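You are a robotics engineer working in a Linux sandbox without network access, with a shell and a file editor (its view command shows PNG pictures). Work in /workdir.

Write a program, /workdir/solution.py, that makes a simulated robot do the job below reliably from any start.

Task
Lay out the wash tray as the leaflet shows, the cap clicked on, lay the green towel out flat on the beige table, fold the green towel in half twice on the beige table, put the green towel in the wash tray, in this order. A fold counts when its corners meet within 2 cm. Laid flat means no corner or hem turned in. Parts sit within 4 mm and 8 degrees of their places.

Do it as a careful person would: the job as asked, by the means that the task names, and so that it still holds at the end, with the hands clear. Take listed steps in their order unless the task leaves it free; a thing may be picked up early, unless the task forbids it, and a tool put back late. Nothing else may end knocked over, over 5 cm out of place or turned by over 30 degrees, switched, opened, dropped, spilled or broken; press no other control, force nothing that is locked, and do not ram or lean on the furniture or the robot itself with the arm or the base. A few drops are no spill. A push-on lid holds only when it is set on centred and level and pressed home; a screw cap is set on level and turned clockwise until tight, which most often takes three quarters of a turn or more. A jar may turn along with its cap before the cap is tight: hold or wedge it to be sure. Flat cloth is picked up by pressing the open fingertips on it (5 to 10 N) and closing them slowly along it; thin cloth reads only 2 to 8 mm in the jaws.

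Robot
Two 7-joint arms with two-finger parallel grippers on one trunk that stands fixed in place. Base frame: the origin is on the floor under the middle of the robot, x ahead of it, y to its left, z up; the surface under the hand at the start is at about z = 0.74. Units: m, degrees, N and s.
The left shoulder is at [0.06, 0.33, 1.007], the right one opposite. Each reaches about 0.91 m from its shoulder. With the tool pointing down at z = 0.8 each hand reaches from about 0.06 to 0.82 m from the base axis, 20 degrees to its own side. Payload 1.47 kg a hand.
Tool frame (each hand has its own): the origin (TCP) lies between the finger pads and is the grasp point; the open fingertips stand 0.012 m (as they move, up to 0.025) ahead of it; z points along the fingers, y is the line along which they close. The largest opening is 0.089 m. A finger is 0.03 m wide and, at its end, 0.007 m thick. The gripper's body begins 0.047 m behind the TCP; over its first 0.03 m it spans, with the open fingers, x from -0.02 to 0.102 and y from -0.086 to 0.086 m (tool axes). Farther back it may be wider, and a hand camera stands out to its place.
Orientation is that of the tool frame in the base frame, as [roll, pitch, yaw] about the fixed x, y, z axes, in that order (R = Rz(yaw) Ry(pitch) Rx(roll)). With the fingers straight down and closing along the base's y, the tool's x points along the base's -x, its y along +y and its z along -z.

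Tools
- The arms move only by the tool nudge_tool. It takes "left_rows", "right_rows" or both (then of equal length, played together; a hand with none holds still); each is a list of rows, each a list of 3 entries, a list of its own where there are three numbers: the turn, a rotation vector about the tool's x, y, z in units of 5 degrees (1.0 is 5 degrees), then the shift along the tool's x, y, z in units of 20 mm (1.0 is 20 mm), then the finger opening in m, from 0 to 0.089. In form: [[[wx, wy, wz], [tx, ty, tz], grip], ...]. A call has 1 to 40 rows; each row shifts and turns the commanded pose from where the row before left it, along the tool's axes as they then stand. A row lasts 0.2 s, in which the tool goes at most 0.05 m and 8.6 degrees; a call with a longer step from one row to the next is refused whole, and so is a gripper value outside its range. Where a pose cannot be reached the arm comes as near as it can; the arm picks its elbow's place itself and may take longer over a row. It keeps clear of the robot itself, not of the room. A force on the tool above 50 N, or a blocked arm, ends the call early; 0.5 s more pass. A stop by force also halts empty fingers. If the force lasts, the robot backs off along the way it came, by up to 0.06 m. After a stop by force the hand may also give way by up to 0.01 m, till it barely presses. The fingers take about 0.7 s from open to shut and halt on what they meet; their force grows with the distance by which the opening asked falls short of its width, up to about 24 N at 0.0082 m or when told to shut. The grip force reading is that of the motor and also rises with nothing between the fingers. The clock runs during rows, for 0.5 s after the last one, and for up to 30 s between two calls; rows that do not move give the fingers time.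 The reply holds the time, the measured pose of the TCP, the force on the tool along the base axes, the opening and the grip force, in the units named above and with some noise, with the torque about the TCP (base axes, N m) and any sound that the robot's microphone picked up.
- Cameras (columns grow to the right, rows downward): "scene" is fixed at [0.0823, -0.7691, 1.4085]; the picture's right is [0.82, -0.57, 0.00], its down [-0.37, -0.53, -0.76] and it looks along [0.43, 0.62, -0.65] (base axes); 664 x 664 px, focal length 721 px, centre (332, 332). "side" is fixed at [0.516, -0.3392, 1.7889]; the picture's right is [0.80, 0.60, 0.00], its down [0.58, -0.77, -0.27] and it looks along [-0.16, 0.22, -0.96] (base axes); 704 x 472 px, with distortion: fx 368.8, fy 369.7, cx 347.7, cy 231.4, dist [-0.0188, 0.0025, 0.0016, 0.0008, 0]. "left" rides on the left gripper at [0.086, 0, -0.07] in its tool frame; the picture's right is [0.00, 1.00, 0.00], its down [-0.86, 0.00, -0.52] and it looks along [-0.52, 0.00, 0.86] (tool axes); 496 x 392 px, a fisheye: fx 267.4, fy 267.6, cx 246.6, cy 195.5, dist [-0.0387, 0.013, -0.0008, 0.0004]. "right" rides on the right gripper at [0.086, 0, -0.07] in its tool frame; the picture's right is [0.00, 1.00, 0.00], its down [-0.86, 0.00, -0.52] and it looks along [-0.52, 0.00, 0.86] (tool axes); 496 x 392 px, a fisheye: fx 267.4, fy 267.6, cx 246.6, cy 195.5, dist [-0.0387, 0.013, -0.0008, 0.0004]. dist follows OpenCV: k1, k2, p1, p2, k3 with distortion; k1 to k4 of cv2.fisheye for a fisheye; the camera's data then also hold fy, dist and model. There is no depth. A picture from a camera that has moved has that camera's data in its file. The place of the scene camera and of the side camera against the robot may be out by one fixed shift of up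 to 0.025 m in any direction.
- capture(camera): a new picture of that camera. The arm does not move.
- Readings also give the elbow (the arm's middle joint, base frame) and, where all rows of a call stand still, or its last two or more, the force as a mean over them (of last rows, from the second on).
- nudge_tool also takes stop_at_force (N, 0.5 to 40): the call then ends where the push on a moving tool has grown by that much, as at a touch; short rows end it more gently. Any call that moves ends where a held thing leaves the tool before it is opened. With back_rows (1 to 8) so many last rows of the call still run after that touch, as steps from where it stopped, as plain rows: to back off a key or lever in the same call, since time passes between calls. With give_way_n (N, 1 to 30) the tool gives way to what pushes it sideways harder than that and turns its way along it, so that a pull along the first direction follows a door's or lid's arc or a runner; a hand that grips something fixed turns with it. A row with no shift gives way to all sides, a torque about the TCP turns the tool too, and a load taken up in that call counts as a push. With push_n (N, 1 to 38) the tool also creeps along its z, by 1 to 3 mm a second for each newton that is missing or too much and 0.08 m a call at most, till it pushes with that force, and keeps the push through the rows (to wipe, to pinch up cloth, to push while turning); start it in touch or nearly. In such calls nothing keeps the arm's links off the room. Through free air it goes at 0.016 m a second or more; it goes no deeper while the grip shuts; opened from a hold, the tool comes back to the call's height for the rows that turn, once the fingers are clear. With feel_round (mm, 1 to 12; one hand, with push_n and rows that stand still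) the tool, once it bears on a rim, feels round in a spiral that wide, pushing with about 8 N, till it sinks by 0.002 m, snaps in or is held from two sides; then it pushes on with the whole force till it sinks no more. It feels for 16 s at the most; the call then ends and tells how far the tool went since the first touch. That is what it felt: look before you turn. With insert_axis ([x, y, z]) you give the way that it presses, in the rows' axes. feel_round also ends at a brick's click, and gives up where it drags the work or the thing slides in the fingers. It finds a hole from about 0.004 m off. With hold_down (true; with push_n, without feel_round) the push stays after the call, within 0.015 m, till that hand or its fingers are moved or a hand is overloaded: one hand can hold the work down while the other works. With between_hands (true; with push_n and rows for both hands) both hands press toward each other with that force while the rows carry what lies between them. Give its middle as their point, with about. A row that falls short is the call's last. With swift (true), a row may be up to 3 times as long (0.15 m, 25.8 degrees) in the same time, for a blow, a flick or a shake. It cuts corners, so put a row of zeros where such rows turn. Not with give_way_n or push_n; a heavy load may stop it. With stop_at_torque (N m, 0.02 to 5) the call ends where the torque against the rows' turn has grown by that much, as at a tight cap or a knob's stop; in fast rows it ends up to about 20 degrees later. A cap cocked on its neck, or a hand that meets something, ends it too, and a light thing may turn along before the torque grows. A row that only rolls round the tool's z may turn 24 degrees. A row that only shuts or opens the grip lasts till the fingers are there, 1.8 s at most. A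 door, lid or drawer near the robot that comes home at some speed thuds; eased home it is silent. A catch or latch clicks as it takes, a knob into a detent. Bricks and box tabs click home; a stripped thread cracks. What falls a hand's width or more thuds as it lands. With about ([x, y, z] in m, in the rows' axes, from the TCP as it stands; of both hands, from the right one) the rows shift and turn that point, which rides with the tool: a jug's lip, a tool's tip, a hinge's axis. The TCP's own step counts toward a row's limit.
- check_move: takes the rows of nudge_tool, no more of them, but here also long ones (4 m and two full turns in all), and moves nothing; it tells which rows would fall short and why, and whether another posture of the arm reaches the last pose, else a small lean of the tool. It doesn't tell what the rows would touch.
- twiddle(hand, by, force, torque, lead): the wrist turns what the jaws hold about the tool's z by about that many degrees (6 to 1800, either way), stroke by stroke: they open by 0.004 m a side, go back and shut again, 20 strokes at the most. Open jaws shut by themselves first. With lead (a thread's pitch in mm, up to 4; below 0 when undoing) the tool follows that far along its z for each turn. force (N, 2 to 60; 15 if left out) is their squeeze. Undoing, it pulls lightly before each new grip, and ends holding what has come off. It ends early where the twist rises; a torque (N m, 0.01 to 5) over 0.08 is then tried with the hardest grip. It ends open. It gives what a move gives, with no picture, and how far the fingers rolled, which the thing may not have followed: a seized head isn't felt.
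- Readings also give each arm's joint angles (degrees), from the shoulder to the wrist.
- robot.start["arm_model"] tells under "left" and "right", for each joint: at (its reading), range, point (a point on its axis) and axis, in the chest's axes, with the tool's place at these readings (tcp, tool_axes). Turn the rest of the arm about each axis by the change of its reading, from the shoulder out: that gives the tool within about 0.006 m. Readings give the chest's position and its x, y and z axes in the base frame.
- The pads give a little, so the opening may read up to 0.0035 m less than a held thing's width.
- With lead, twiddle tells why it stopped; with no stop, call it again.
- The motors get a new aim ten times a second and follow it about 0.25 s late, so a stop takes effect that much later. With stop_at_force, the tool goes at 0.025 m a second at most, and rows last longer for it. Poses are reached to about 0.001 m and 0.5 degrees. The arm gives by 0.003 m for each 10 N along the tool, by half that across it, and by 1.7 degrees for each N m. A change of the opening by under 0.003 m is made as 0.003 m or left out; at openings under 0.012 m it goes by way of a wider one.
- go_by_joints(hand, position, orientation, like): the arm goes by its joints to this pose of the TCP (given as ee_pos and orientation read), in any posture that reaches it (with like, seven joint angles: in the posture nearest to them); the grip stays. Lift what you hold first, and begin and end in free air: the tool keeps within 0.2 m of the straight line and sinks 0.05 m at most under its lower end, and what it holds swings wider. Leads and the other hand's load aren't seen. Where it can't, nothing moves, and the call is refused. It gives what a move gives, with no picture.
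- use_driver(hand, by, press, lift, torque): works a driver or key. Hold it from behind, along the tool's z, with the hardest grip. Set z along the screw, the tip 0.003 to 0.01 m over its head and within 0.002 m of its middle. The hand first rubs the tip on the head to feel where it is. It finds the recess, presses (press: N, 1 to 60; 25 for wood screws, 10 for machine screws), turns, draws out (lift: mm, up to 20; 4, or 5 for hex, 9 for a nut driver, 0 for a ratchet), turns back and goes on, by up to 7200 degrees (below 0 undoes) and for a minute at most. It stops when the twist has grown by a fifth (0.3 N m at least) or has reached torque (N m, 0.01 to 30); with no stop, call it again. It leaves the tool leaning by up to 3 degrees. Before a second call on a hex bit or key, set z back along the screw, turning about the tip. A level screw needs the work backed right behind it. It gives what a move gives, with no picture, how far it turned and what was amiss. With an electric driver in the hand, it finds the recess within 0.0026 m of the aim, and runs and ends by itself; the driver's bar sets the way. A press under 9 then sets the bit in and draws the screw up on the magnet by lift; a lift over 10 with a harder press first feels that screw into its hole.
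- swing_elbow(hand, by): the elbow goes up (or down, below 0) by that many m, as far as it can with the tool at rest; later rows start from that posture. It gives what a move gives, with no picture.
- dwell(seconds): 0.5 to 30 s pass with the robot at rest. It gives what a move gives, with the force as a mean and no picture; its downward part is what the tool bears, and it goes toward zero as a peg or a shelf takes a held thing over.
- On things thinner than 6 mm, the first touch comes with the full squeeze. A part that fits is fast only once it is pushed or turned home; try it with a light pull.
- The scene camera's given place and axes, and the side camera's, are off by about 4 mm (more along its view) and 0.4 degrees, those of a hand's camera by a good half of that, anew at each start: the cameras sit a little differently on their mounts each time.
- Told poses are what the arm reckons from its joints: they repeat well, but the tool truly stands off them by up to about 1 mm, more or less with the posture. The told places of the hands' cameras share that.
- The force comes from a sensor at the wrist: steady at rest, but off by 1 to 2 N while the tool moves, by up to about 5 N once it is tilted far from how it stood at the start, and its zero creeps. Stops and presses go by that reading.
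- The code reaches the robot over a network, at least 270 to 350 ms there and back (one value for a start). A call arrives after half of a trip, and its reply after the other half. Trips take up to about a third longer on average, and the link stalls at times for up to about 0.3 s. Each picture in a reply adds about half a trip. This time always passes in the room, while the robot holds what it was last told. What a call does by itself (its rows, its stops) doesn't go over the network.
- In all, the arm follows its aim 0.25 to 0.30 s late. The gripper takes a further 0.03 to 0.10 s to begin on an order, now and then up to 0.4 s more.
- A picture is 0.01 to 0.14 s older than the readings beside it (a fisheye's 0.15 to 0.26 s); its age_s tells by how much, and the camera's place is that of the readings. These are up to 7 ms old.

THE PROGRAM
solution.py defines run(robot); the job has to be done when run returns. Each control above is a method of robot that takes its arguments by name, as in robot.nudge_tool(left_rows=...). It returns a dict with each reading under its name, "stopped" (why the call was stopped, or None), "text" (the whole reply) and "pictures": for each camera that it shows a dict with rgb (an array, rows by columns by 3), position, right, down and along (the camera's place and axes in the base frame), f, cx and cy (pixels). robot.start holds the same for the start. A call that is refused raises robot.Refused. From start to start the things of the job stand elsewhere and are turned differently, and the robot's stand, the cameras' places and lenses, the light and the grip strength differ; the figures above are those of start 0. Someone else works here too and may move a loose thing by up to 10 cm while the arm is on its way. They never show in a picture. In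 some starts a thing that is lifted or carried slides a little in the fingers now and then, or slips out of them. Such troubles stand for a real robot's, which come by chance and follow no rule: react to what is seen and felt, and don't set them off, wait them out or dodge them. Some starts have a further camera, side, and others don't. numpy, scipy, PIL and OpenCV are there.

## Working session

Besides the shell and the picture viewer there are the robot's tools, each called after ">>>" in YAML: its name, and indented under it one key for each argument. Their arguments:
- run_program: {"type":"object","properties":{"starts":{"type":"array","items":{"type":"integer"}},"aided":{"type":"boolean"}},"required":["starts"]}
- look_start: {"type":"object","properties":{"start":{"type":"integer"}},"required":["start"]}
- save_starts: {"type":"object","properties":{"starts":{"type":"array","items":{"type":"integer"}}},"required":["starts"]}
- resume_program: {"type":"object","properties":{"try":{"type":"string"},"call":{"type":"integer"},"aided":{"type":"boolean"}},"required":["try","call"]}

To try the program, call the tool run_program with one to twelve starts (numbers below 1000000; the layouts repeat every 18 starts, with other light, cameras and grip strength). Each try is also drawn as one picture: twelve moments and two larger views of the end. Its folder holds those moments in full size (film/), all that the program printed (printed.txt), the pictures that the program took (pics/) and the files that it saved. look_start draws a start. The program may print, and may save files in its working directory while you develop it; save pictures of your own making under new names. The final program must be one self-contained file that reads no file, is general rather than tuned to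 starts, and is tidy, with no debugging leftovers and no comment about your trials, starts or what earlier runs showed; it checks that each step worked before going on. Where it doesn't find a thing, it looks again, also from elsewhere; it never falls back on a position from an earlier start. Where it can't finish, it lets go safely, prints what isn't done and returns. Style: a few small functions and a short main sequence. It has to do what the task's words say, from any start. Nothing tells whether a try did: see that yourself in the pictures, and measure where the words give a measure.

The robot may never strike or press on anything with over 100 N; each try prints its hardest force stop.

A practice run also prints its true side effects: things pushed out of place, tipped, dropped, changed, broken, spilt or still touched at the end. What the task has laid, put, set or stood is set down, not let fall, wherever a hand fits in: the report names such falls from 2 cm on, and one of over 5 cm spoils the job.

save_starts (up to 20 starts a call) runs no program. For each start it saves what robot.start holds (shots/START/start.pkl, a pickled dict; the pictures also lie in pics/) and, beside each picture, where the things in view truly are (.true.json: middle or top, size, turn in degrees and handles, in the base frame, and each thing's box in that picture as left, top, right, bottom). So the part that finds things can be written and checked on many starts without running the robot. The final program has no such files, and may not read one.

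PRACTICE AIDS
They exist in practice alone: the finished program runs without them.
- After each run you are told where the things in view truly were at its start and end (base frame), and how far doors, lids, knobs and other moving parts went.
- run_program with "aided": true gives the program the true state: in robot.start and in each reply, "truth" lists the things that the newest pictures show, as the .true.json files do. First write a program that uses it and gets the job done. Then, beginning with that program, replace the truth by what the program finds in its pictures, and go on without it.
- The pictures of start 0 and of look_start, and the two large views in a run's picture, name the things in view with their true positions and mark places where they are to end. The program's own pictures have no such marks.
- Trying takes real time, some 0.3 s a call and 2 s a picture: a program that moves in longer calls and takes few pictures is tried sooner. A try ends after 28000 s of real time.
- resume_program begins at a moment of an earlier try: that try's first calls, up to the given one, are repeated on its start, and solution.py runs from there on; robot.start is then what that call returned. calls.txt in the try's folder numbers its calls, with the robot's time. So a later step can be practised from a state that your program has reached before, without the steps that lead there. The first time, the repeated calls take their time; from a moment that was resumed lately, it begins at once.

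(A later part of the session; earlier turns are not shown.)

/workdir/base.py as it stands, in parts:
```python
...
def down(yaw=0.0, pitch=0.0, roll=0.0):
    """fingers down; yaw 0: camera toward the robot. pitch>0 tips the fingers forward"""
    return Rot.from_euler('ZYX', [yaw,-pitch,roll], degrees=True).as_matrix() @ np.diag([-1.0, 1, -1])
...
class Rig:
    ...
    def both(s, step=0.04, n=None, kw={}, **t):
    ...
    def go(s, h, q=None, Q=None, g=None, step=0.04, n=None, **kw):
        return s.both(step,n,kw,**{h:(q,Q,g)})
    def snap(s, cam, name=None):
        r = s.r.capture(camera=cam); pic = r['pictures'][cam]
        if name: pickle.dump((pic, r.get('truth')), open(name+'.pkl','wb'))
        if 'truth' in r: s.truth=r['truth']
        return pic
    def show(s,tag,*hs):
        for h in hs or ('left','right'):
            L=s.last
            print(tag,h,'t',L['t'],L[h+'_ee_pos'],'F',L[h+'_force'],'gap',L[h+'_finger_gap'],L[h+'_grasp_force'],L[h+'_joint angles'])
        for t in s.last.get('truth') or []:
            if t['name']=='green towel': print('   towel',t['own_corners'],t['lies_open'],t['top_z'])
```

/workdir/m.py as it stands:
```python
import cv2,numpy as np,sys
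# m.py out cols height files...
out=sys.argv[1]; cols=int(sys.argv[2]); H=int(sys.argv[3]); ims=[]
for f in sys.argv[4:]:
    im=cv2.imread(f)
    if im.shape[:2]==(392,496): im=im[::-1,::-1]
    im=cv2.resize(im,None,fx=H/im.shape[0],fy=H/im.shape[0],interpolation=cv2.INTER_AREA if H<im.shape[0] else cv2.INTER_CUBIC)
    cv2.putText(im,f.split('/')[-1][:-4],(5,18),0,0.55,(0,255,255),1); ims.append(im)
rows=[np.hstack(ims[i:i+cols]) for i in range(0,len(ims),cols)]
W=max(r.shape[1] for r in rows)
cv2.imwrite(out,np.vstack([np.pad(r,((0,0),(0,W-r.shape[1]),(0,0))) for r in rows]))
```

View /workdir/v/a.png

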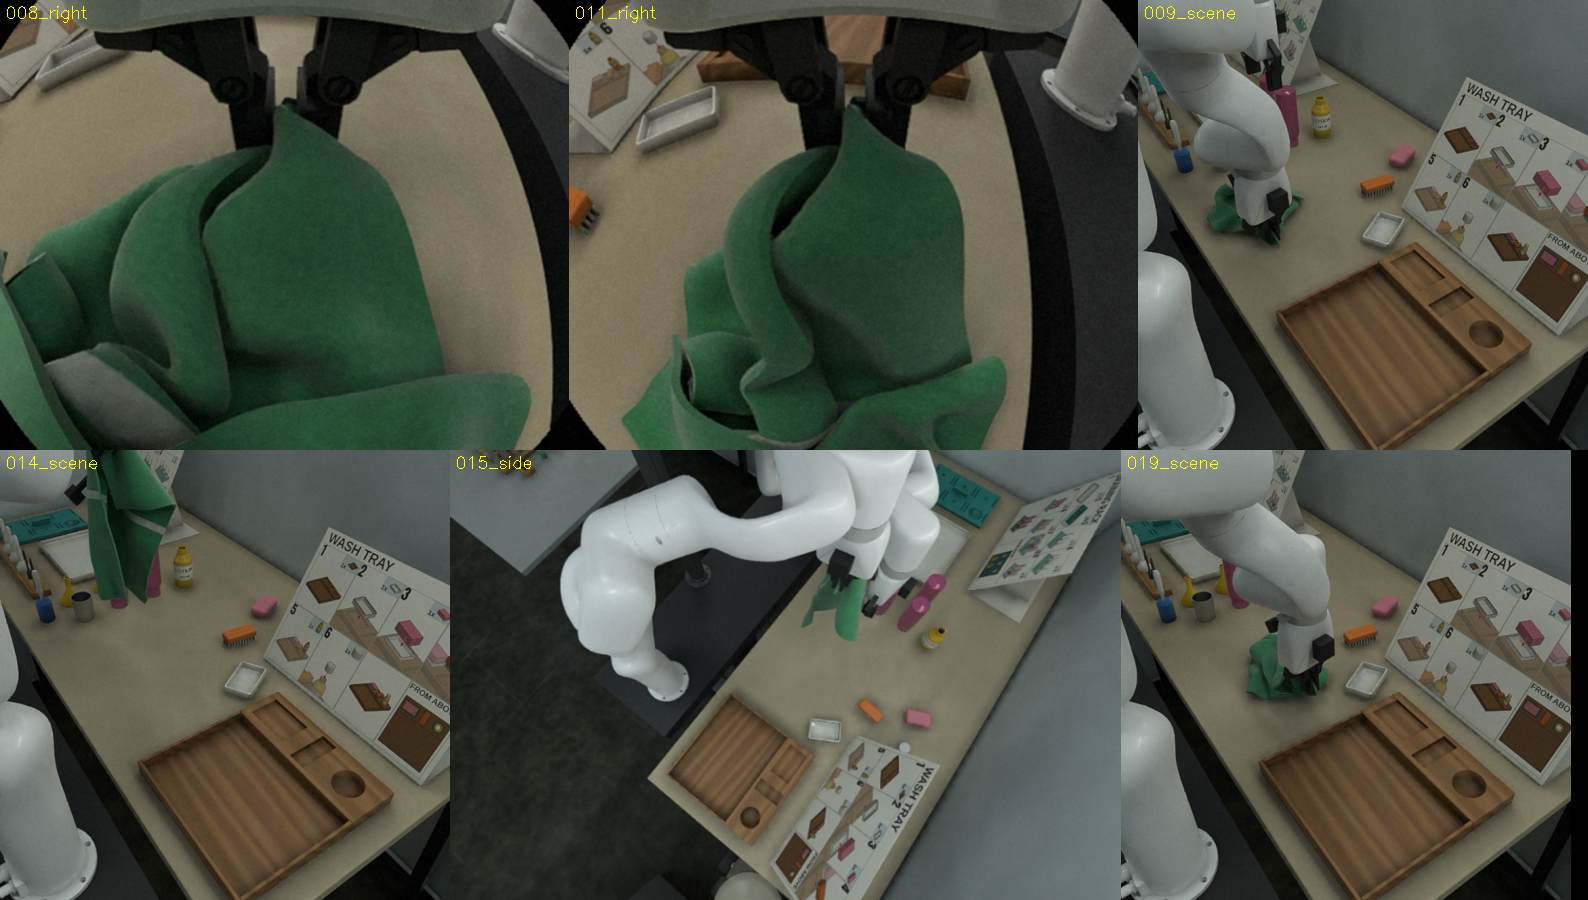

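```bash
cd /workdir; which gcc g++ cc clang; python3 -m pip list 2>/dev/null | head -30; cat > e1.py <<'E'
def T(g,name): return [t for t in g.last['truth'] if t['name']==name][0]
def pinch(g,h,xy,yaw,gap=0.04):
    g.go(h,[*xy,0.86],down(yaw),gap)
    g.go(h,[*xy,0.775])
    g.go(h,[*xy,0.755],stop_at_force=3)
    g.go(h,n=2,push_n=7)
    g.go(h,g=0.0,n=6,push_n=7); g.show('shut',h)
def run(robot):
    g = Rig(robot)
    tr=[t for t in robot.start['truth'] if t['name']=='wash tray' and 'top' in t][0]['top']; x0,y0=tr[:2]
    g.both(right=([0.40,-0.30,1.10],down(0,-25)),left=([0.40,0.30,1.10],down(0,-25)))
    g.snap('right','s0'); g.snap('left','s1')
    g.both(right=([0.60,-0.13,1.10],down(0,-15)),left=([0.60,0.20,1.10],down(0,-15)))
    g.snap('right','s2'); g.snap('left','s3')
    g.show('survey')
    g.both(right=([x0+0.02,y0+0.40,1.0],down(0,-25)),left=([0.40,0.50,1.10],down(0,0)))
    g.snap('right','s4')
    t=[t for t in g.truth if t['name']=='green towel'][0]
    c=np.array(t['own_corners']); m=np.array(t['centre'])
    k=np.argmax(np.linalg.norm(c[:,:2]-m[:2],axis=1)); d=(c[k]-m)[:2]; d/=np.linalg.norm(d)
    yaw=np.degrees(np.arctan2(d[1],d[0])); yaw=-((-yaw)%180)
    print('corner',k,c[k],yaw)
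    xy=c[k,:2]-0.018*d
    pinch(g,'right',xy,yaw)
    g.go('right',[x0+0.03,y0+0.42,1.24],down(-90),step=0.05); g.show('lift','right'); g.snap('side')
    z=[[0,0,0],[0,0,0],0]
    for _ in range(1):
        rows=[[[0,0,0],[0,0,-5],0],[[0,0,0],[0,0,5],0],[[0,0,0],[0,0,-5],0],[[0,0,0],[0,0,5],0],[[0,0,0],[0,0,-5],0],[[0,0,0],[0,0,5],0],z,z]
        g.last=robot.nudge_tool(right_rows=rows,swift=True); g.show('shake','right')
    g.snap('side'); g.snap('scene')
    g.go('right',[x0+0.03,y0+0.56,1.17]); g.show('start','right')
    g.go('right',[x0+0.03,y0+0.17,0.79]); g.show('lay','right')
    g.go('right',g=0.05); g.go('right',[x0+0.03,y0+0.17,0.85])
    g.go('right',[x0+0.02,y0+0.36,1.02],down(0,-25),0.089); g.snap('right','t0'); g.show('end','right')
E
cat base.py e1.py > solution.py
```

```text
which: no gcc in (/usr/local/sbin:/usr/local/bin:/usr/sbin:/usr/bin:/sbin:/bin)
which: no g++ in (/usr/local/sbin:/usr/local/bin:/usr/sbin:/usr/bin:/sbin:/bin)
which: no cc in (/usr/local/sbin:/usr/local/bin:/usr/sbin:/usr/bin:/sbin:/bin)
which: no clang in (/usr/local/sbin:/usr/local/bin:/usr/sbin:/usr/bin:/sbin:/bin)
```

>>> run_program:
  starts: [2,7,3]
  aided: true

```text
start 2: the program ran to its end; ended at 42 s after 24 calls; force stops 0; side effects: none; picture: runs/004_start2/film.png
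truly, at the start (base frame, m): white soap dish middle [0.517, -0.094, 0.749], turned 129.0 degrees; pink soap middle [0.63, -0.05, 0.753], turned -67.0 degrees; orange hand scrubber middle [0.719, 0.065, 0.755], turned -66.0 degrees; yellow lotion bottle middle [0.665, 0.193, 0.793], turned -108.0 degrees; white push cap middle [0.628, -0.159, 0.751], turned -112.0 degrees; green towel middle [0.395, 0.036, 0.763], its own corners [[0.404, 0.023, 0.743], [0.356, -0.074, 0.751], [0.348, 0.12, 0.743], [0.509, -0.004, 0.744]], 24% lying open; beige table top [0.547, 0.183, 0.74], turned 90.0 degrees; wash tray top [0.351, -0.39, 0.746], turned 90.0 degrees; pink fridge bottle middle [0.445, 0.26, 0.815], turned 90.0 degrees; pink fridge bottle middle [0.54, 0.26, 0.815], turned 90.0 degrees; steel brush cup middle [0.35, 0.25, 0.77], turned -90.0 degrees; pink fridge bottle middle [0.54, 0.35, 0.815], turned 90.0 degrees; small yellow funnel middle [0.445, 0.35, 0.775], turned 90.0 degrees; short bottle brush middle [0.272, 0.295, 0.806], turned -90.0 degrees; small yellow funnel middle [0.35, 0.34, 0.775], turned 90.0 degrees; wash tray middle [0.395, -0.39, 0.754], turned -90.0 degrees
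truly, at the end (base frame, m): white soap dish middle [0.517, -0.094, 0.749], turned 129.0 degrees; pink soap middle [0.63, -0.05, 0.753], turned -67.0 degrees; orange hand scrubber middle [0.719, 0.065, 0.755], turned -66.0 degrees; yellow lotion bottle middle [0.665, 0.193, 0.793], turned -108.0 degrees; white push cap middle [0.628, -0.159, 0.751], turned -112.0 degrees; green towel middle [0.399, -0.07, 0.758], its own corners [[0.4, -0.029, 0.743], [0.368, 0.018, 0.743], [0.45, -0.061, 0.775], [0.382, -0.242, 0.764]], 35% lying open; beige table top [0.547, 0.183, 0.74], turned 90.0 degrees; wash tray top [0.351, -0.39, 0.746], turned 90.0 degrees; white bottle peg middle [0.295, 0.54, 0.803], turned -90.0 degrees; black funnel peg middle [0.295, 0.48, 0.795], turned -90.0 degrees; pink fridge bottle middle [0.54, 0.35, 0.815], turned 90.0 degrees; black funnel peg middle [0.295, 0.425, 0.795], turned -90.0 degrees; white bottle peg middle [0.295, 0.605, 0.803], turned -90.0 degrees; pink fridge bottle middle [0.445, 0.26, 0.815], turned 90.0 degrees; white draining tray middle [0.465, 0.55, 0.75], turned -90.0 degrees; peg strip middle [0.295, 0.55, 0.75], turned -90.0 degrees
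right hand out of reach, approached as far as the arm can row 7 (row 7: joint 1 at its end (1 is at the shoulder); short by 0.027 m and 1.0 degrees)
survey left t 5.7 [0.6001, 0.1999, 1.0987] F [0.0, -0.1, -0.1] gap 0.0887 0.0 [18.5, 45.0, -22.0, 28.4, 18.3, 123.2, -171.4]
survey right t 5.7 [0.5792, -0.1473, 1.0984] F [-0.7, 0.6, -0.6] gap 0.0887 0.1 [174.7, -54.0, -97.3, 34.7, -51.5, 127.7, -140.8]
   towel [[0.404, 0.023, 0.743], [0.356, -0.074, 0.751], [0.348, 0.12, 0.743], [0.509, -0.004, 0.744]] 0.24 0.816
corner 3 [ 0.509 -0.004  0.744] -19.33480853782641
stopped stopped in row 1 (right hand): the force on the tool changed by as much as was asked; the commanded pose now lies on the row's line, as far along as the tool got
shut right t 25.3 [0.4925, 0.0038, 0.7689] F [-0.5, 0.9, 7.0] gap 0.0087 7.8 [160.7, -63.1, -108.8, 105.5, -67.3, 66.3, -83.9]
   towel [[0.404, 0.023, 0.743], [0.356, -0.074, 0.751], [0.351, 0.118, 0.743], [0.508, -0.005, 0.745]] 0.24 0.813
right hand out of reach, approached as far as the arm can row 10 (row 10: joint 1 at its end (1 is at the shoulder); short by 0.027 m and 4.0 degrees)
lift right t 28.3 [0.3908, 0.0273, 1.2107] F [0.2, -0.4, -0.5] gap 0.0064 2.5 [175.1, -31.6, -90.4, 60.3, -34.8, 115.0, -25.2]
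   towel [[0.427, -0.001, 0.822], [0.363, 0.018, 0.75], [0.445, 0.074, 0.999], [0.392, 0.012, 1.187]] 0.14 1.196
shake right t 30.0 [0.3909, 0.0271, 1.2121] F [0.1, -0.3, -0.3] gap 0.0064 3.1 [175.6, -29.7, -93.6, 59.9, -32.4, 114.3, -26.7]
   towel [[0.425, 0.007, 0.821], [0.377, 0.013, 0.75], [0.451, 0.065, 1.003], [0.392, 0.011, 1.189]] 0.13 1.197
right hand out of reach, approached as far as the arm can row 1 (row 1: joint 1 at its end (1 is at the shoulder); short by 0.036 m and 0.0 degrees)
start right t 32.1 [0.3908, 0.0283, 1.212] F [0.0, -0.3, -0.2] gap 0.0064 2.8 [175.8, -31.3, -91.2, 59.7, -34.5, 115.0, -25.6]
   towel [[0.422, 0.005, 0.821], [0.371, 0.019, 0.75], [0.453, 0.062, 1.004], [0.392, 0.013, 1.188]] 0.13 1.197
lay right t 35.6 [0.381, -0.22, 0.7901] F [0.1, -0.3, -0.1] gap 0.0064 2.8 [103.3, -61.2, -87.7, 148.7, -71.8, 67.0, -25.0]
   towel [[0.4, -0.029, 0.743], [0.368, 0.018, 0.743], [0.45, -0.061, 0.775], [0.381, -0.235, 0.766]] 0.34 0.814
end right t 41.8 [0.3713, -0.0309, 1.0211] F [-0.5, 1.1, -0.6] gap 0.0887 0.0 [152.8, -65.4, -73.6, 95.7, -37.9, 107.5, -98.6]
   towel [[0.4, -0.029, 0.743], [0.368, 0.018, 0.743], [0.45, -0.061, 0.775], [0.382, -0.242, 0.764]] 0.35 0.813

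start 7: the program ran to its end; ended at 44 s after 24 calls; force stops 0; side effects: none; picture: runs/004_start7/film.png
truly, at the start (base frame, m): white soap dish middle [0.632, 0.001, 0.749], turned -94.0 degrees; pink soap middle [0.657, 0.11, 0.753], turned 76.0 degrees; orange hand scrubber middle [0.783, 0.158, 0.755], turned 164.0 degrees; yellow lotion bottle middle [0.68, 0.238, 0.793], turned 89.0 degrees; white push cap middle [0.755, 0.363, 0.751], turned 0.0 degrees; green towel middle [0.418, 0.208, 0.763], its own corners [[0.423, 0.192, 0.743], [0.358, 0.104, 0.751], [0.387, 0.301, 0.743], [0.531, 0.151, 0.747]], 25% lying open; beige table top [0.647, 0.333, 0.74], turned 90.0 degrees; wash tray top [0.451, -0.24, 0.746], turned 90.0 degrees; pink fridge bottle middle [0.545, 0.41, 0.815], turned 90.0 degrees; steel brush cup middle [0.45, 0.4, 0.77], turned -90.0 degrees; short bottle brush middle [0.372, 0.445, 0.806], turned -90.0 degrees; pink fridge bottle middle [0.64, 0.41, 0.815], turned 90.0 degrees; small yellow funnel middle [0.45, 0.49, 0.775], turned 90.0 degrees; small yellow funnel middle [0.545, 0.5, 0.775], turned 90.0 degrees; pink fridge bottle middle [0.64, 0.5, 0.815], turned 90.0 degrees; black funnel peg middle [0.395, 0.575, 0.795], turned -90.0 degrees
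truly, at the end (base frame, m): white soap dish middle [0.632, 0.001, 0.749], turned -94.0 degrees; pink soap middle [0.657, 0.11, 0.753], turned 76.0 degrees; orange hand scrubber middle [0.783, 0.158, 0.755], turned 164.0 degrees; yellow lotion bottle middle [0.68, 0.238, 0.793], turned 89.0 degrees; white push cap middle [0.755, 0.363, 0.751], turned 0.0 degrees; green towel middle [0.473, 0.112, 0.757], its own corners [[0.451, 0.155, 0.743], [0.328, 0.238, 0.743], [0.522, 0.059, 0.743], [0.486, -0.086, 0.749]], 37% lying open; beige table top [0.647, 0.333, 0.74], turned 90.0 degrees; wash tray top [0.45, -0.241, 0.746], turned 90.0 degrees; pink fridge bottle middle [0.545, 0.41, 0.815], turned 90.0 degrees; pink fridge bottle middle [0.64, 0.41, 0.815], turned 90.0 degrees; steel brush cup middle [0.45, 0.4, 0.77], turned -90.0 degrees; pink fridge bottle middle [0.64, 0.5, 0.815], turned 90.0 degrees; short bottle brush middle [0.372, 0.445, 0.806], turned -90.0 degrees; small yellow funnel middle [0.45, 0.49, 0.775], turned 90.0 degrees; small yellow funnel middle [0.545, 0.5, 0.775], turned 90.0 degrees; black funnel peg middle [0.395, 0.575, 0.795], turned -90.0 degrees
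 t 7.5 [0.5989, 0.2002, 1.0989] F [-0.4, 0.4, 0.4] gap 0.0889 0.0 [-151.0, -59.2, 77.8, 27.4, 83.6, 137.4, 175.8]
survey right t 7.5 [0.5848, -0.1429, 1.0982] F [-0.1, 0.0, 0.0] gap 0.0889 0.1 [17.8, 46.3, -2.2, 24.8, 7.0, 123.9, -160.6]
   towel [[0.423, 0.192, 0.743], [0.358, 0.104, 0.751], [0.387, 0.301, 0.743], [0.531, 0.151, 0.747]] 0.25 0.816
right hand out of reach, approached as far as the arm can row 6 (row 6: the arm is stretched; short by 0.019 m and 1.0 degrees)
corner 3 [0.531 0.151 0.747] -26.767508919296173
stopped stopped in row 1 (right hand): the force on the tool changed by as much as was asked; the commanded pose now lies on the row's line, as far along as the tool got
shut right t 26.2 [0.5157, 0.1615, 0.7681] F [-0.1, 0.4, 7.0] gap 0.0068 4.4 [49.2, 52.7, -3.0, 71.7, 2.6, 55.0, -107.5]
   towel [[0.423, 0.192, 0.743], [0.358, 0.104, 0.751], [0.387, 0.301, 0.743], [0.53, 0.153, 0.751]] 0.24 0.812
right hand out of reach, approached as far as the arm can row 6 (row 6: the arm is stretched; short by 0.012 m and 2.0 degrees)
lift right t 29.5 [0.497, 0.1703, 1.0337] F [0.0, -0.2, -0.3] gap 0.0035 27.8 [42.8, 56.5, 29.8, 22.2, -25.0, 103.7, -62.8]
   towel [[0.449, 0.172, 0.743], [0.324, 0.164, 0.76], [0.525, 0.172, 0.823], [0.504, 0.156, 1.018]] 0.24 1.022
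shake right t 32.1 [0.4954, 0.1692, 1.0373] F [0.3, 0.1, -0.5] gap 0.0035 28.0 [42.7, 55.9, 29.2, 22.6, -24.3, 103.9, -62.9]
   towel [[0.449, 0.172, 0.743], [0.305, 0.214, 0.743], [0.518, 0.167, 0.828], [0.503, 0.155, 1.021]] 0.28 1.025
right hand out of reach, approached as far as the arm can row 1 (row 1: the arm is stretched; short by 0.033 m and 0.0 degrees)
start right t 34.3 [0.4948, 0.1692, 1.0377] F [0.1, -0.1, -0.5] gap 0.0035 28.2 [42.5, 54.5, 28.0, 25.1, -23.3, 102.8, -62.7]
   towel [[0.449, 0.172, 0.743], [0.305, 0.214, 0.743], [0.518, 0.167, 0.829], [0.502, 0.155, 1.022]] 0.28 1.026
lay right t 37.5 [0.48, -0.0686, 0.7892] F [0.2, 0.1, -0.1] gap 0.0035 27.9 [0.5, 23.9, 32.0, 122.2, -20.1, 38.9, -70.6]
   towel [[0.451, 0.155, 0.743], [0.328, 0.238, 0.743], [0.522, 0.059, 0.743], [0.487, -0.082, 0.773]] 0.36 0.793
right hand out of reach, approached as far as the arm can row 9 (row 9: the arm is stretched; short by 0.015 m and 4.0 degrees)
end right t 43.1 [0.4711, 0.1092, 1.0102] F [0.0, -0.1, 0.1] gap 0.0889 0.1 [31.4, 59.2, 39.2, 23.9, -14.1, 116.4, -123.3]
   towel [[0.451, 0.155, 0.743], [0.328, 0.238, 0.743], [0.522, 0.059, 0.743], [0.486, -0.086, 0.749]] 0.37 0.793

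start 3: the program ran to its end; ended at 41 s after 24 calls; force stops 0; side effects: none; picture: runs/004_start3/film.png
truly, at the start (base frame, m): white soap dish middle [0.62, -0.194, 0.749], turned -97.0 degrees; pink soap middle [0.65, -0.037, 0.753], turned 96.0 degrees; orange hand scrubber middle [0.65, 0.084, 0.755], turned 80.0 degrees; yellow lotion bottle middle [0.758, 0.059, 0.793], turned 175.0 degrees; white push cap middle [0.547, -0.138, 0.751], turned -34.0 degrees; green towel middle [0.368, 0.038, 0.763], its own corners [[0.359, 0.021, 0.743], [0.316, -0.07, 0.749], [0.361, 0.155, 0.746], [0.468, -0.001, 0.743]], 25% lying open; beige table top [0.547, 0.183, 0.74], turned 90.0 degrees; wash tray top [0.351, -0.39, 0.746], turned 90.0 degrees; pink fridge bottle middle [0.445, 0.26, 0.815], turned 90.0 degrees; pink fridge bottle middle [0.54, 0.26, 0.815], turned 90.0 degrees; pink fridge bottle middle [0.54, 0.35, 0.815], turned 90.0 degrees; steel brush cup middle [0.35, 0.25, 0.77], turned -90.0 degrees; small yellow funnel middle [0.445, 0.35, 0.775], turned 90.0 degrees; small yellow funnel middle [0.35, 0.34, 0.775], turned 90.0 degrees; short bottle brush middle [0.272, 0.295, 0.806], turned -90.0 degrees; wash tray middle [0.395, -0.39, 0.754], turned -90.0 degrees
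truly, at the end (base frame, m): white soap dish middle [0.62, -0.194, 0.749], turned -97.0 degrees; pink soap middle [0.65, -0.037, 0.753], turned 96.0 degrees; orange hand scrubber middle [0.65, 0.084, 0.755], turned 80.0 degrees; yellow lotion bottle middle [0.758, 0.059, 0.793], turned 175.0 degrees; white push cap middle [0.547, -0.138, 0.751], turned -34.0 degrees; green towel middle [0.379, -0.055, 0.756], its own corners [[0.38, -0.082, 0.762], [0.399, -0.241, 0.749], [0.331, -0.023, 0.743], [0.456, 0.123, 0.743]], 40% lying open; beige table top [0.547, 0.183, 0.74], turned 90.0 degrees; wash tray top [0.351, -0.39, 0.746], turned 90.0 degrees; white bottle peg middle [0.295, 0.54, 0.803], turned -90.0 degrees; black funnel peg middle [0.295, 0.48, 0.795], turned -90.0 degrees; pink fridge bottle middle [0.54, 0.35, 0.815], turned 90.0 degrees; black funnel peg middle [0.295, 0.425, 0.795], turned -90.0 degrees; white bottle peg middle [0.295, 0.605, 0.803], turned -90.0 degrees; pink fridge bottle middle [0.445, 0.26, 0.815], turned 90.0 degrees; white draining tray middle [0.465, 0.55, 0.75], turned -90.0 degrees; peg strip middle [0.295, 0.55, 0.75], turned -90.0 degrees
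right hand out of reach, approached as far as the arm can row 7 (row 7: joint 1 at its end (1 is at the shoulder); short by 0.028 m and 1.0 degrees)
survey left t 5.8 [0.5996, 0.1992, 1.0991] F [-0.2, -0.2, 0.1] gap 0.0889 0.0 [14.2, 44.2, -7.1, 28.5, 8.2, 122.5, -168.4]
survey right t 5.8 [0.5774, -0.1475, 1.1002] F [0.4, -0.4, 0.0] gap 0.0889 0.1 [174.9, -53.6, -98.1, 34.6, -50.9, 127.9, -140.8]
   towel [[0.359, 0.021, 0.743], [0.316, -0.07, 0.749], [0.361, 0.155, 0.746], [0.468, -0.001, 0.743]] 0.25 0.805
corner 1 [ 0.316 -0.07   0.749] -115.70995378081126
stopped stopped in row 1 (right hand): the force on the tool changed by as much as was asked; the commanded pose now lies on the row's line, as far along as the tool got
shut right t 21.6 [0.3252, -0.0525, 0.7738] F [-0.6, -0.1, 7.7] gap 0.0088 23.0 [154.6, -19.4, -112.5, 145.2, -34.7, 31.7, 7.3]
   towel [[0.365, 0.018, 0.743], [0.329, -0.066, 0.743], [0.361, 0.155, 0.747], [0.467, -0.001, 0.743]] 0.25 0.805
lift right t 24.9 [0.3803, 0.0306, 1.2373] F [-0.3, -0.3, 0.1] gap 0.0066 17.5 [89.4, 24.8, -70.0, 51.1, 26.0, 117.4, -56.2]
   towel [[0.394, 0.078, 1.08], [0.394, 0.011, 1.202], [0.347, -0.01, 0.923], [0.431, 0.103, 0.828]] 0.13 1.234
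shake right t 27.0 [0.3806, 0.0308, 1.2634] F [-0.2, 0.1, -0.4] gap 0.0066 17.7 [66.4, 32.2, -59.8, 25.4, 37.0, 130.6, -53.0]
   towel [[0.398, 0.077, 1.106], [0.395, 0.011, 1.228], [0.372, -0.001, 0.948], [0.42, 0.078, 0.851]] 0.11 1.26
right hand out of reach, approached as far as the arm can row 4 (row 4: the arm is stretched; short by 0.023 m and 0.0 degrees)
start right t 30.0 [0.3796, 0.1219, 1.1998] F [-0.1, 0.0, -0.6] gap 0.0066 18.1 [65.8, 39.4, -44.4, 23.5, 31.8, 121.7, -43.5]
   towel [[0.394, 0.171, 1.043], [0.394, 0.102, 1.164], [0.36, 0.101, 0.882], [0.417, 0.168, 0.787]] 0.12 1.197
lay right t 34.0 [0.3811, -0.2221, 0.7912] F [0.0, 0.4, 0.0] gap 0.0066 18.1 [92.9, -15.5, -78.9, 154.3, -29.0, 32.2, -50.8]
   towel [[0.381, -0.083, 0.762], [0.395, -0.24, 0.754], [0.332, -0.023, 0.743], [0.456, 0.123, 0.743]] 0.37 0.8
end right t 40.1 [0.371, -0.0286, 1.0186] F [0.2, -0.6, -0.2] gap 0.0886 0.1 [148.4, -39.4, -89.9, 97.8, -17.4, 95.8, -116.6]
   towel [[0.38, -0.082, 0.762], [0.399, -0.241, 0.749], [0.331, -0.023, 0.743], [0.456, 0.123, 0.743]] 0.4 0.796
```

```bash
cd /workdir; ls -l --time-style=full-iso runs/*/solution.py runs/*/printed.txt | cut -c30-
```

```text
 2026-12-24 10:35:31.850803016 +0000 runs/002_start0/printed.txt
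 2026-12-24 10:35:01.828716465 +0000 runs/002_start0/solution.py
 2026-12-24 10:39:50.235040119 +0000 runs/003_start0/printed.txt
 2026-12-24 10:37:50.806895998 +0000 runs/003_start0/solution.py
 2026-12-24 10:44:13.567207189 +0000 runs/004_start2/printed.txt
 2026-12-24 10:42:13.583923490 +0000 runs/004_start2/solution.py
 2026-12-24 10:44:28.562726924 +0000 runs/004_start3/printed.txt
 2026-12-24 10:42:15.497511169 +0000 runs/004_start3/solution.py
 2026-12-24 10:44:18.844650624 +0000 runs/004_start7/printed.txt
 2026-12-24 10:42:11.690788086 +0000 runs/004_start7/solution.py
```

```bash
cd /workdir; ls runs/004_start2/pics/*.png | xargs -n1 basename | tr '\n' ' '; f=""; for s in 2 7 3; do d=runs/004_start$s/pics; f="$f $(ls $d/*_right.png | tail -2) $(ls $d/*_scene.png | tail -1)"; done; python3 m.py v/a.png 3 430 $f
```

```text
000_left.png 000_right.png 000_scene.png 000_side.png 002_right.png 003_left.png 006_right.png 007_left.png 009_right.png 019_side.png 021_side.png 023_scene.png 030_right.png 
```

View /workdir/v/a.png

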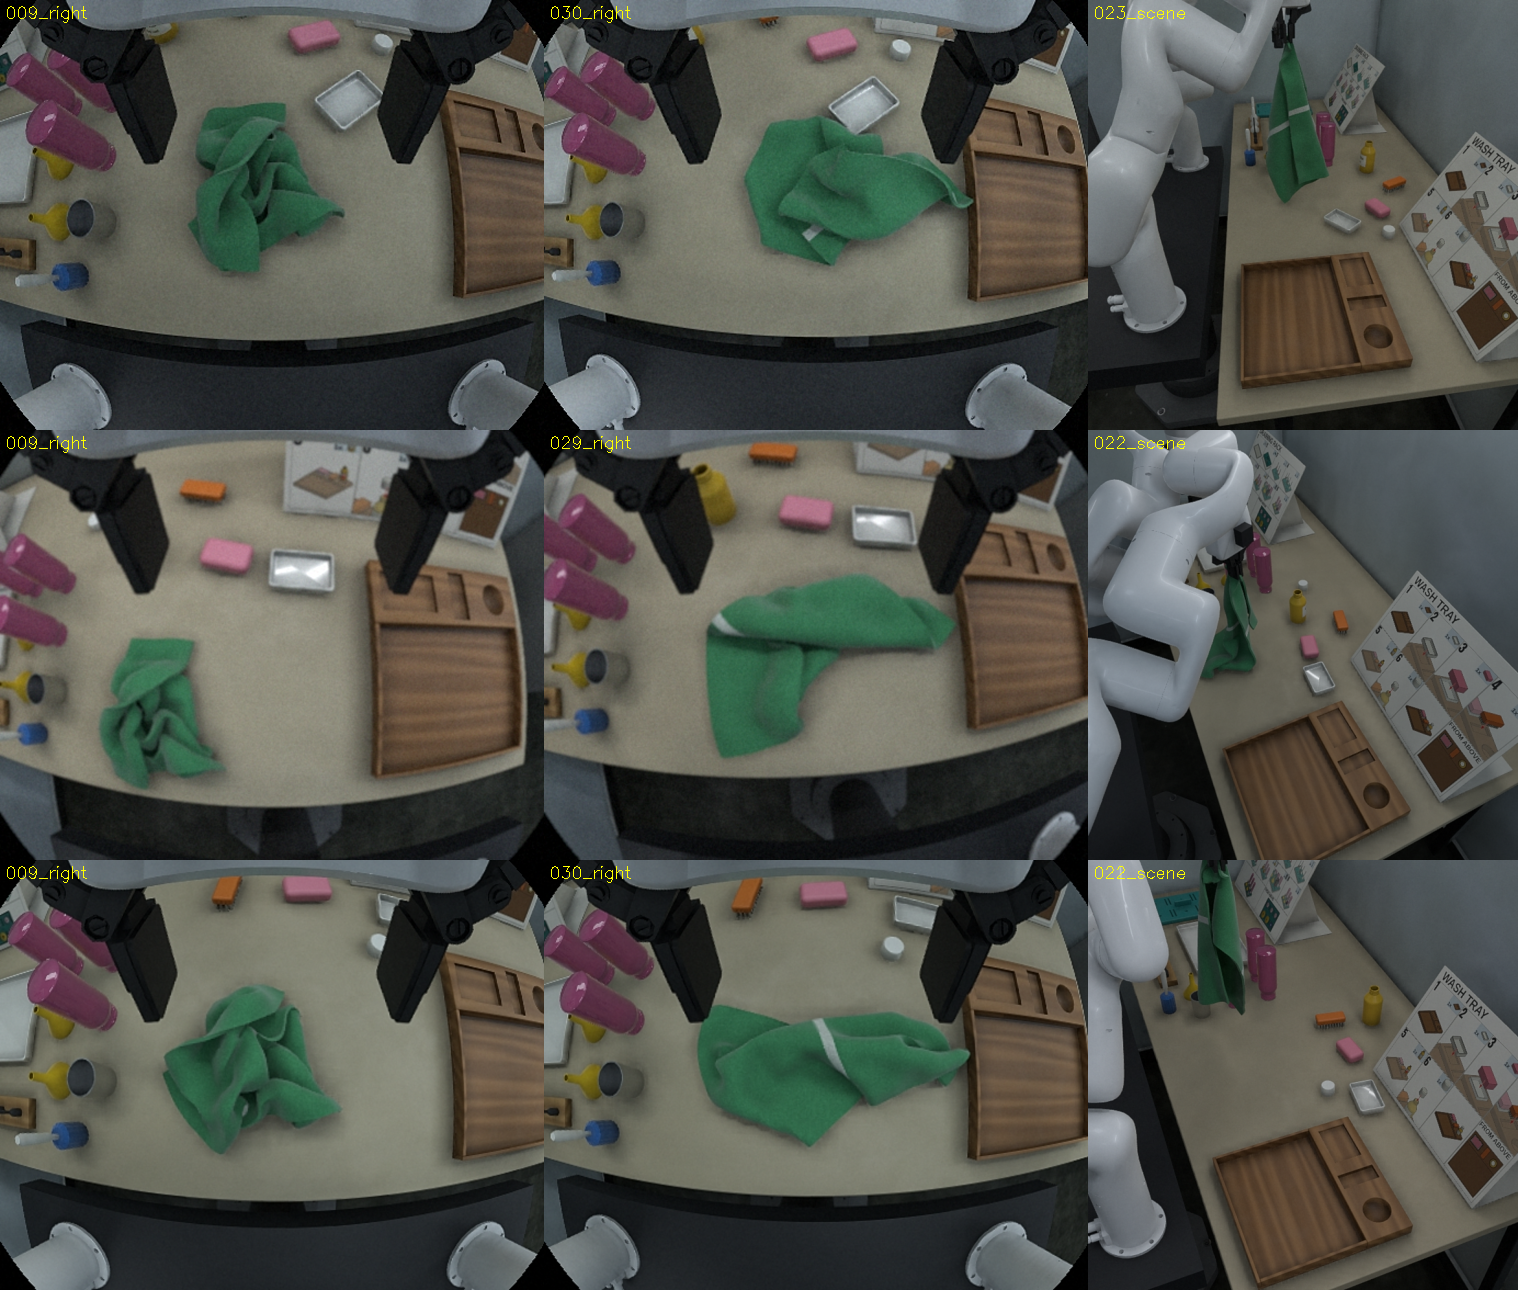

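```bash
mkdir -p /workdir/src; cd /workdir
cat > src/head.py <<'E'
"""Lays out the wash tray, then spreads the towel, folds it twice and puts it in the tray."""
import itertools

import cv2
import numpy as np
from scipy import ndimage, optimize
from scipy.spatial.transform import Rotation

TABLE = 0.74
OPEN = 0.089
SIDE = {"left": 1, "right": -1}
OTHER = {"left": "right", "right": "left"}
UP = np.array([0.0, 0.0, 1.0])


class Failed(Exception):
    """A step could not be done."""


E
cat > src/motion.py <<'E'
# ---------------------------------------------------------------- geometry

def turn(axis, degrees):
    return Rotation.from_rotvec(np.radians(degrees) * np.asarray(axis, float)).as_matrix()


def heading(degrees):
    return np.array([np.cos(np.radians(degrees)), np.sin(np.radians(degrees))])


def bearing(vector):
    return np.degrees(np.arctan2(vector[1], vector[0]))


def wrap(degrees, period=360.0):
    return (degrees + period / 2) % period - period / 2


def unit(vector):
    return vector / max(np.linalg.norm(vector), 1e-9)


def at(xy, height):
    """The point that lies so high over the table."""
    return np.array([xy[0], xy[1], TABLE + height])


def down(yaw, lean=0.0, toward=None):
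    """Tool axes with the camera looking along yaw and the fingers down, or leaning toward a bearing."""
    way = heading(yaw if toward is None else toward)
    return turn([way[1], -way[0], 0], lean) @ turn(UP, yaw) @ np.diag([-1.0, 1.0, -1.0])


def fingertip(gap):
    """How far the fingertips stand ahead of the TCP at this opening."""
    return np.sqrt(0.055 ** 2 - (0.0355 - (OPEN - gap) / 2) ** 2) - 0.030


# ---------------------------------------------------------------- arms

class Kinematics:
    """One arm's geometry, for choosing poses and postures that it can take."""

    def __init__(self, start, hand):
        model, chest = start["arm_model"][hand], np.array(start["chest position"])
        self.side, self.zero, self.limits = SIDE[hand], np.array(model["at"]), np.array(model["range"])
        self.points, self.axes = np.array(model["point"]) + chest, np.array(model["axis"])
        self.tcp, self.tool = np.array(model["tcp"]) + chest, np.array(model["tool_axes"]).T
        self.shoulder = self.points[0]

    def forward(self, joints):
        turns = Rotation.from_rotvec(self.axes * np.radians(joints - self.zero)[:, None]).as_matrix()
        rot, shift, points, axes = np.eye(3), np.zeros(3), [], []
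        for point, axis, step in zip(self.points, self.axes, turns):
            points.append(rot @ point + shift)
            axes.append(rot @ axis)
            rot, shift = rot @ step, shift + rot @ (point - step @ point)
        return rot @ self.tcp + shift, rot @ self.tool, np.array(points), np.array(axes)

    def solve(self, place, axes, margin=10.0):
        """Joint angles with the elbow straight up, or None where a joint would come near its end."""
        swing = -self.side * bearing(place - 0.25 * axes[:, 2] - self.shoulder)
        roll = wrap(swing - 180 + self.side * bearing([axes[1, 1], -axes[0, 1]]))
        joints, free = np.array([swing, 15, 0, 95, 0, 70, roll]), [0, 1, 3, 4, 5, 6]
        for _ in range(30):
            tcp, tool, points, hinges = self.forward(joints)
            error = np.r_[place - tcp, 0.2 * Rotation.from_matrix(axes @ tool.T).as_rotvec()]
            if np.linalg.norm(error) < 5e-4:
                joints[6] = wrap(joints[6])
                fits = np.all(np.abs(joints - self.limits.mean(1)) < np.ptp(self.limits, axis=1) / 2 - margin)
                return joints if fits and joints[3] > 30 else None
            jacobian = np.c_[np.cross(hinges, tcp - points), 0.2 * hinges][free].T
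            step = np.linalg.solve(jacobian.T @ jacobian + 1e-4 * np.eye(6), jacobian.T @ error)
            joints[free] += np.degrees(step) / max(1.0, np.abs(step).max() / 0.5)
        return None


class Arms:
    """Moves the hands through waypoints in the base frame and keeps the newest readings."""

    def __init__(self, robot):
        self.robot, self.now = robot, robot.start
        self.model = {hand: Kinematics(robot.start, hand) for hand in SIDE}
        self.grip = {hand: OPEN for hand in SIDE}

    def place(self, hand):
        return np.array(self.now[hand + "_ee_pos"])

    def axes(self, hand):
        return Rotation.from_euler("xyz", self.now[hand + "_orientation"], degrees=True).as_matrix()

    def joints(self, hand):
        return np.array(self.now[hand + "_joint angles"])

    def gap(self, hand):
        return self.now[hand + "_finger_gap"]

    def force(self, hand):
        return np.array(self.now.get(hand + "_mean force", self.now[hand + "_force"]))

    def follow(self, waypoints, speed=0.2, least=1, **options):
        """Runs waypoints {hand: (place, axes, grip)}, None meaning unchanged; True if nothing stopped them."""
        state = {hand: (self.place(hand), self.axes(hand), self.grip[hand]) for point in waypoints for hand in point}
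        rows = {hand: [] for hand in state}
        for point in waypoints:
            goal = {hand: tuple(old if new is None else new for old, new in zip(was, point.get(hand, was)))
                    for hand, was in state.items()}
            spin = {hand: Rotation.from_matrix(state[hand][1].T @ goal[hand][1]).as_rotvec(degrees=True) for hand in state}
            count = int(np.ceil(max(max(np.linalg.norm(goal[hand][0] - state[hand][0]) / (0.2 * speed),
                                        np.linalg.norm(spin[hand]) / 8.4, least) for hand in state)))
            for hand, (place, axes, grip) in state.items():
                for k in range(count):
                    along = axes @ Rotation.from_rotvec(spin[hand] * k / count, degrees=True).as_matrix()
                    shift = along.T @ (goal[hand][0] - place) / count
                    opening = np.clip(grip + (goal[hand][2] - grip) * (k + 1) / count, 0, OPEN)
                    rows[hand].append([(spin[hand] / count / 5).tolist(), (shift / 0.02).tolist(), float(opening)])
            state = goal
        for first in range(0, max(map(len, rows.values())), 40):
            chunk = {hand: rows[hand][first:first + 40] for hand in rows}
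            self.now = self.robot.nudge_tool(**{hand + "_rows": chunk[hand] for hand in chunk}, **options)
            self.grip.update({hand: chunk[hand][-1][2] for hand in chunk})
            if self.now["stopped"] or "out of reach" in self.now["text"]:
                return False
        return True

    def move(self, hand, place=None, axes=None, grip=None, **options):
        return self.follow([{hand: (place, axes, grip)}], **options)

    def swing(self, hand, place, axes):
        """Goes to a pose in free air by the joints, ending with the elbow up."""
        joints = self.model[hand].solve(place, axes, margin=3.0)
        if joints is None:
            return False
        try:
            self.now = self.robot.go_by_joints(hand=hand, position=place.tolist(), like=joints.tolist(),
                                               orientation=Rotation.from_matrix(axes).as_euler("xyz", degrees=True).tolist())
        except self.robot.Refused:
            return False
        return not self.now["stopped"]


E
cat > src/dev.py <<'E'
# ---- development only
import pickle, time
np.set_printoptions(precision=4, suppress=True, linewidth=200)
_LOG = open('log.txt', 'w')
def print(*a, **k):
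    _LOG.write(' '.join(str(x) for x in a) + '\n'); _LOG.flush()
class Spy:
    def __init__(s, robot):
        s._r = robot; s.start = robot.start; s.Refused = robot.Refused; s.n = 0; s.truth = {}; s._see(robot.start)
    def _see(s, r):
        for t in r.get('truth') or []:
            s.truth[t['name'] + (' top' if t['name'] == 'wash tray' and 'top' in t else '')] = t
    def __getattr__(s, name):
        f = getattr(s._r, name)
        def call(**k):
            try: r = f(**k)
            except s.Refused as e:
                print('   REFUSED', name, str(e)[:200]); raise
            s.n += 1; s._see(r)
            if name == 'capture':
                pickle.dump(({a: b for a, b in r.items() if a != 'text'}), open('cap%03d.pkl' % s.n, 'wb'))
                print('  #%d capture %s' % (s.n, k['camera']))
            elif 't' in r:
                hs = [h for h in SIDE if h + '_rows' in k or k.get('hand') == h]
                o = {a: b for a, b in k.items() if not a.endswith('_rows') and a not in ('hand', 'position', 'orientation', 'like')}
                extra = [l[:170] for l in r['text'].split('\n') if not l.startswith(('t:', 'left_', 'right_', 'chest', 'left joints allow', 'right joints allow', 'truth')) and 'as much as was asked' not in l]
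                print('  #%d %.1f %s %s' % (s.n, r['t'], name[:5], o or ''), *['%s %s F%s g%.1f/%.0f q%s' % (h[0], r[h + '_ee_pos'], r.get(h + '_mean force', r[h + '_force']), r[h + '_finger_gap'] * 1000, r[h + '_grasp_force'], [int(x) for x in r[h + '_joint angles']]) for h in hs], 'STOP' if r['stopped'] else '', *extra)
            return r
        return call
E
cat > e2.py <<'E'
def run(robot):
    robot = Spy(robot); A = Arms(robot); T = robot.truth
    x0, y0 = T['wash tray top']['top'][:2]
    cap = lambda h: robot.capture(camera=h)
    print(A.swing('left', np.array([0.40,0.30,1.08]), down(30,-25)), A.model['left'].solve(np.array([0.40,0.30,1.08]), down(30,-25)))
    for yaw in (-45,-90,-180,-270):
        p = np.r_[np.array([x0+0.09,y0]) - 0.03*heading(yaw), 0.98]
        print('like', A.model['right'].solve(p, down(yaw,-15)), A.swing('right', p, down(yaw,-15))); cap('right')
    for yaw in (-270,-180,-90,-40):
        p = np.r_[np.array([x0+0.15,y0]) + 0.0*heading(yaw), 0.87]
        if yaw==-270: A.swing('right', p+[0,0,0.08], down(yaw,0))
        A.move('right', p, down(yaw,0)); cap('right')
    A.move('right', p+[0,0,0.15])
    for n in ['white soap dish','pink soap','orange hand scrubber','yellow lotion bottle','white push cap']:
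        c = np.array(T[n]['centre']); print(n)
        for yaw in (-30,-90,-210):
            p = np.r_[c[:2], 0.93]
            if A.model['right'].solve(p+[0,0,0.05], down(yaw,0)) is None: continue
            A.swing('right', p+[0,0,0.05], down(yaw,0)); A.move('right', p); cap('right'); A.move('right', p+[0,0,0.05])
    A.swing('right', np.array([0.42,-0.12,1.05]), down(-270,50))
    for yaw,g in ((180,OPEN),(90,OPEN),(90,0.04)):
        A.swing('left', np.array([0.42,0.14,0.93]), down(yaw)); A.move('left',grip=g); cap('right')
E
cat > build.sh <<'E'
#!/bin/bash
# build.sh parts... -> solution.py
cd /workdir; cat "$@" > solution.py; python3 -m py_compile solution.py; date
E
chmod +x build.sh; ./build.sh src/head.py src/motion.py src/dev.py e2.py; python3 - <<'E'
import pickle,time,numpy as np
exec(open('/workdir/src/head.py').read()+open('/workdir/src/motion.py').read())
d=pickle.load(open('/workdir/shots/0/start.pkl','rb'))
for h in SIDE:
    K=Kinematics(d,h); t=time.time()
    for p,yaw,lean in [([0.44,0.14*SIDE[h],0.99],0,0),([0.44,0.14*SIDE[h],0.77],SIDE[h]*200,0),([0.74,0.2*SIDE[h],0.77],SIDE[h]*100,0),([0.84,0.1*SIDE[h],0.76],0,40),([0.3,0.3*SIDE[h],0.76],SIDE[h]*90,0)]:
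        print(h,p,yaw,K.solve(np.array(p),down(yaw,lean)))
    print(time.time()-t)
E
```

```text
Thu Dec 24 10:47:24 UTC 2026
left [0.44, 0.14, 0.99] 0 [ 2.65378678e+01 -9.31499796e+00  0.00000000e+00  1.23213719e+02
  4.60853420e-03  6.60982721e+01 -1.53455929e+02]
left [0.44, 0.14, 0.77] 200 [2.65421732e+01 1.30245965e+01 0.00000000e+00 1.38432783e+02
 4.43050643e-03 2.85377917e+01 4.65483246e+01]
left [0.74, 0.2, 0.77] 100 [ 1.08080655e+01  5.91391861e+01  0.00000000e+00  5.93961697e+01
  3.99080646e-03  6.14561203e+01 -6.91882343e+01]
left [0.84, 0.1, 0.76] 0 [  16.33424238   68.04430775    0.           59.98417055  -38.98411987
   16.69811607 -129.55262378]
left [0.3, 0.3, 0.76] 90 None
0.006808042526245117
right [0.44, -0.14, 0.99] 0 [ 2.65691700e+01 -9.30404408e+00  0.00000000e+00  1.23200516e+02
 -4.91424305e-03  6.60946763e+01 -1.53425339e+02]
right [0.44, -0.14, 0.77] -200 [ 2.65774329e+01  1.30462514e+01  0.00000000e+00  1.38410980e+02
 -4.80861153e-03  2.85337043e+01  4.65818850e+01]
right [0.74, -0.2, 0.77] -100 [ 1.08283057e+01  5.91193453e+01  0.00000000e+00  5.94181544e+01
 -6.62188376e-04  6.14495883e+01 -6.91698824e+01]
right [0.84, -0.1, 0.76] 0 [  16.35075316   68.055148      0.           59.95463472  -38.98541279
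   16.7143529  -129.55228662]
right [0.3, -0.3, 0.76] -90 None
0.0053577423095703125
```

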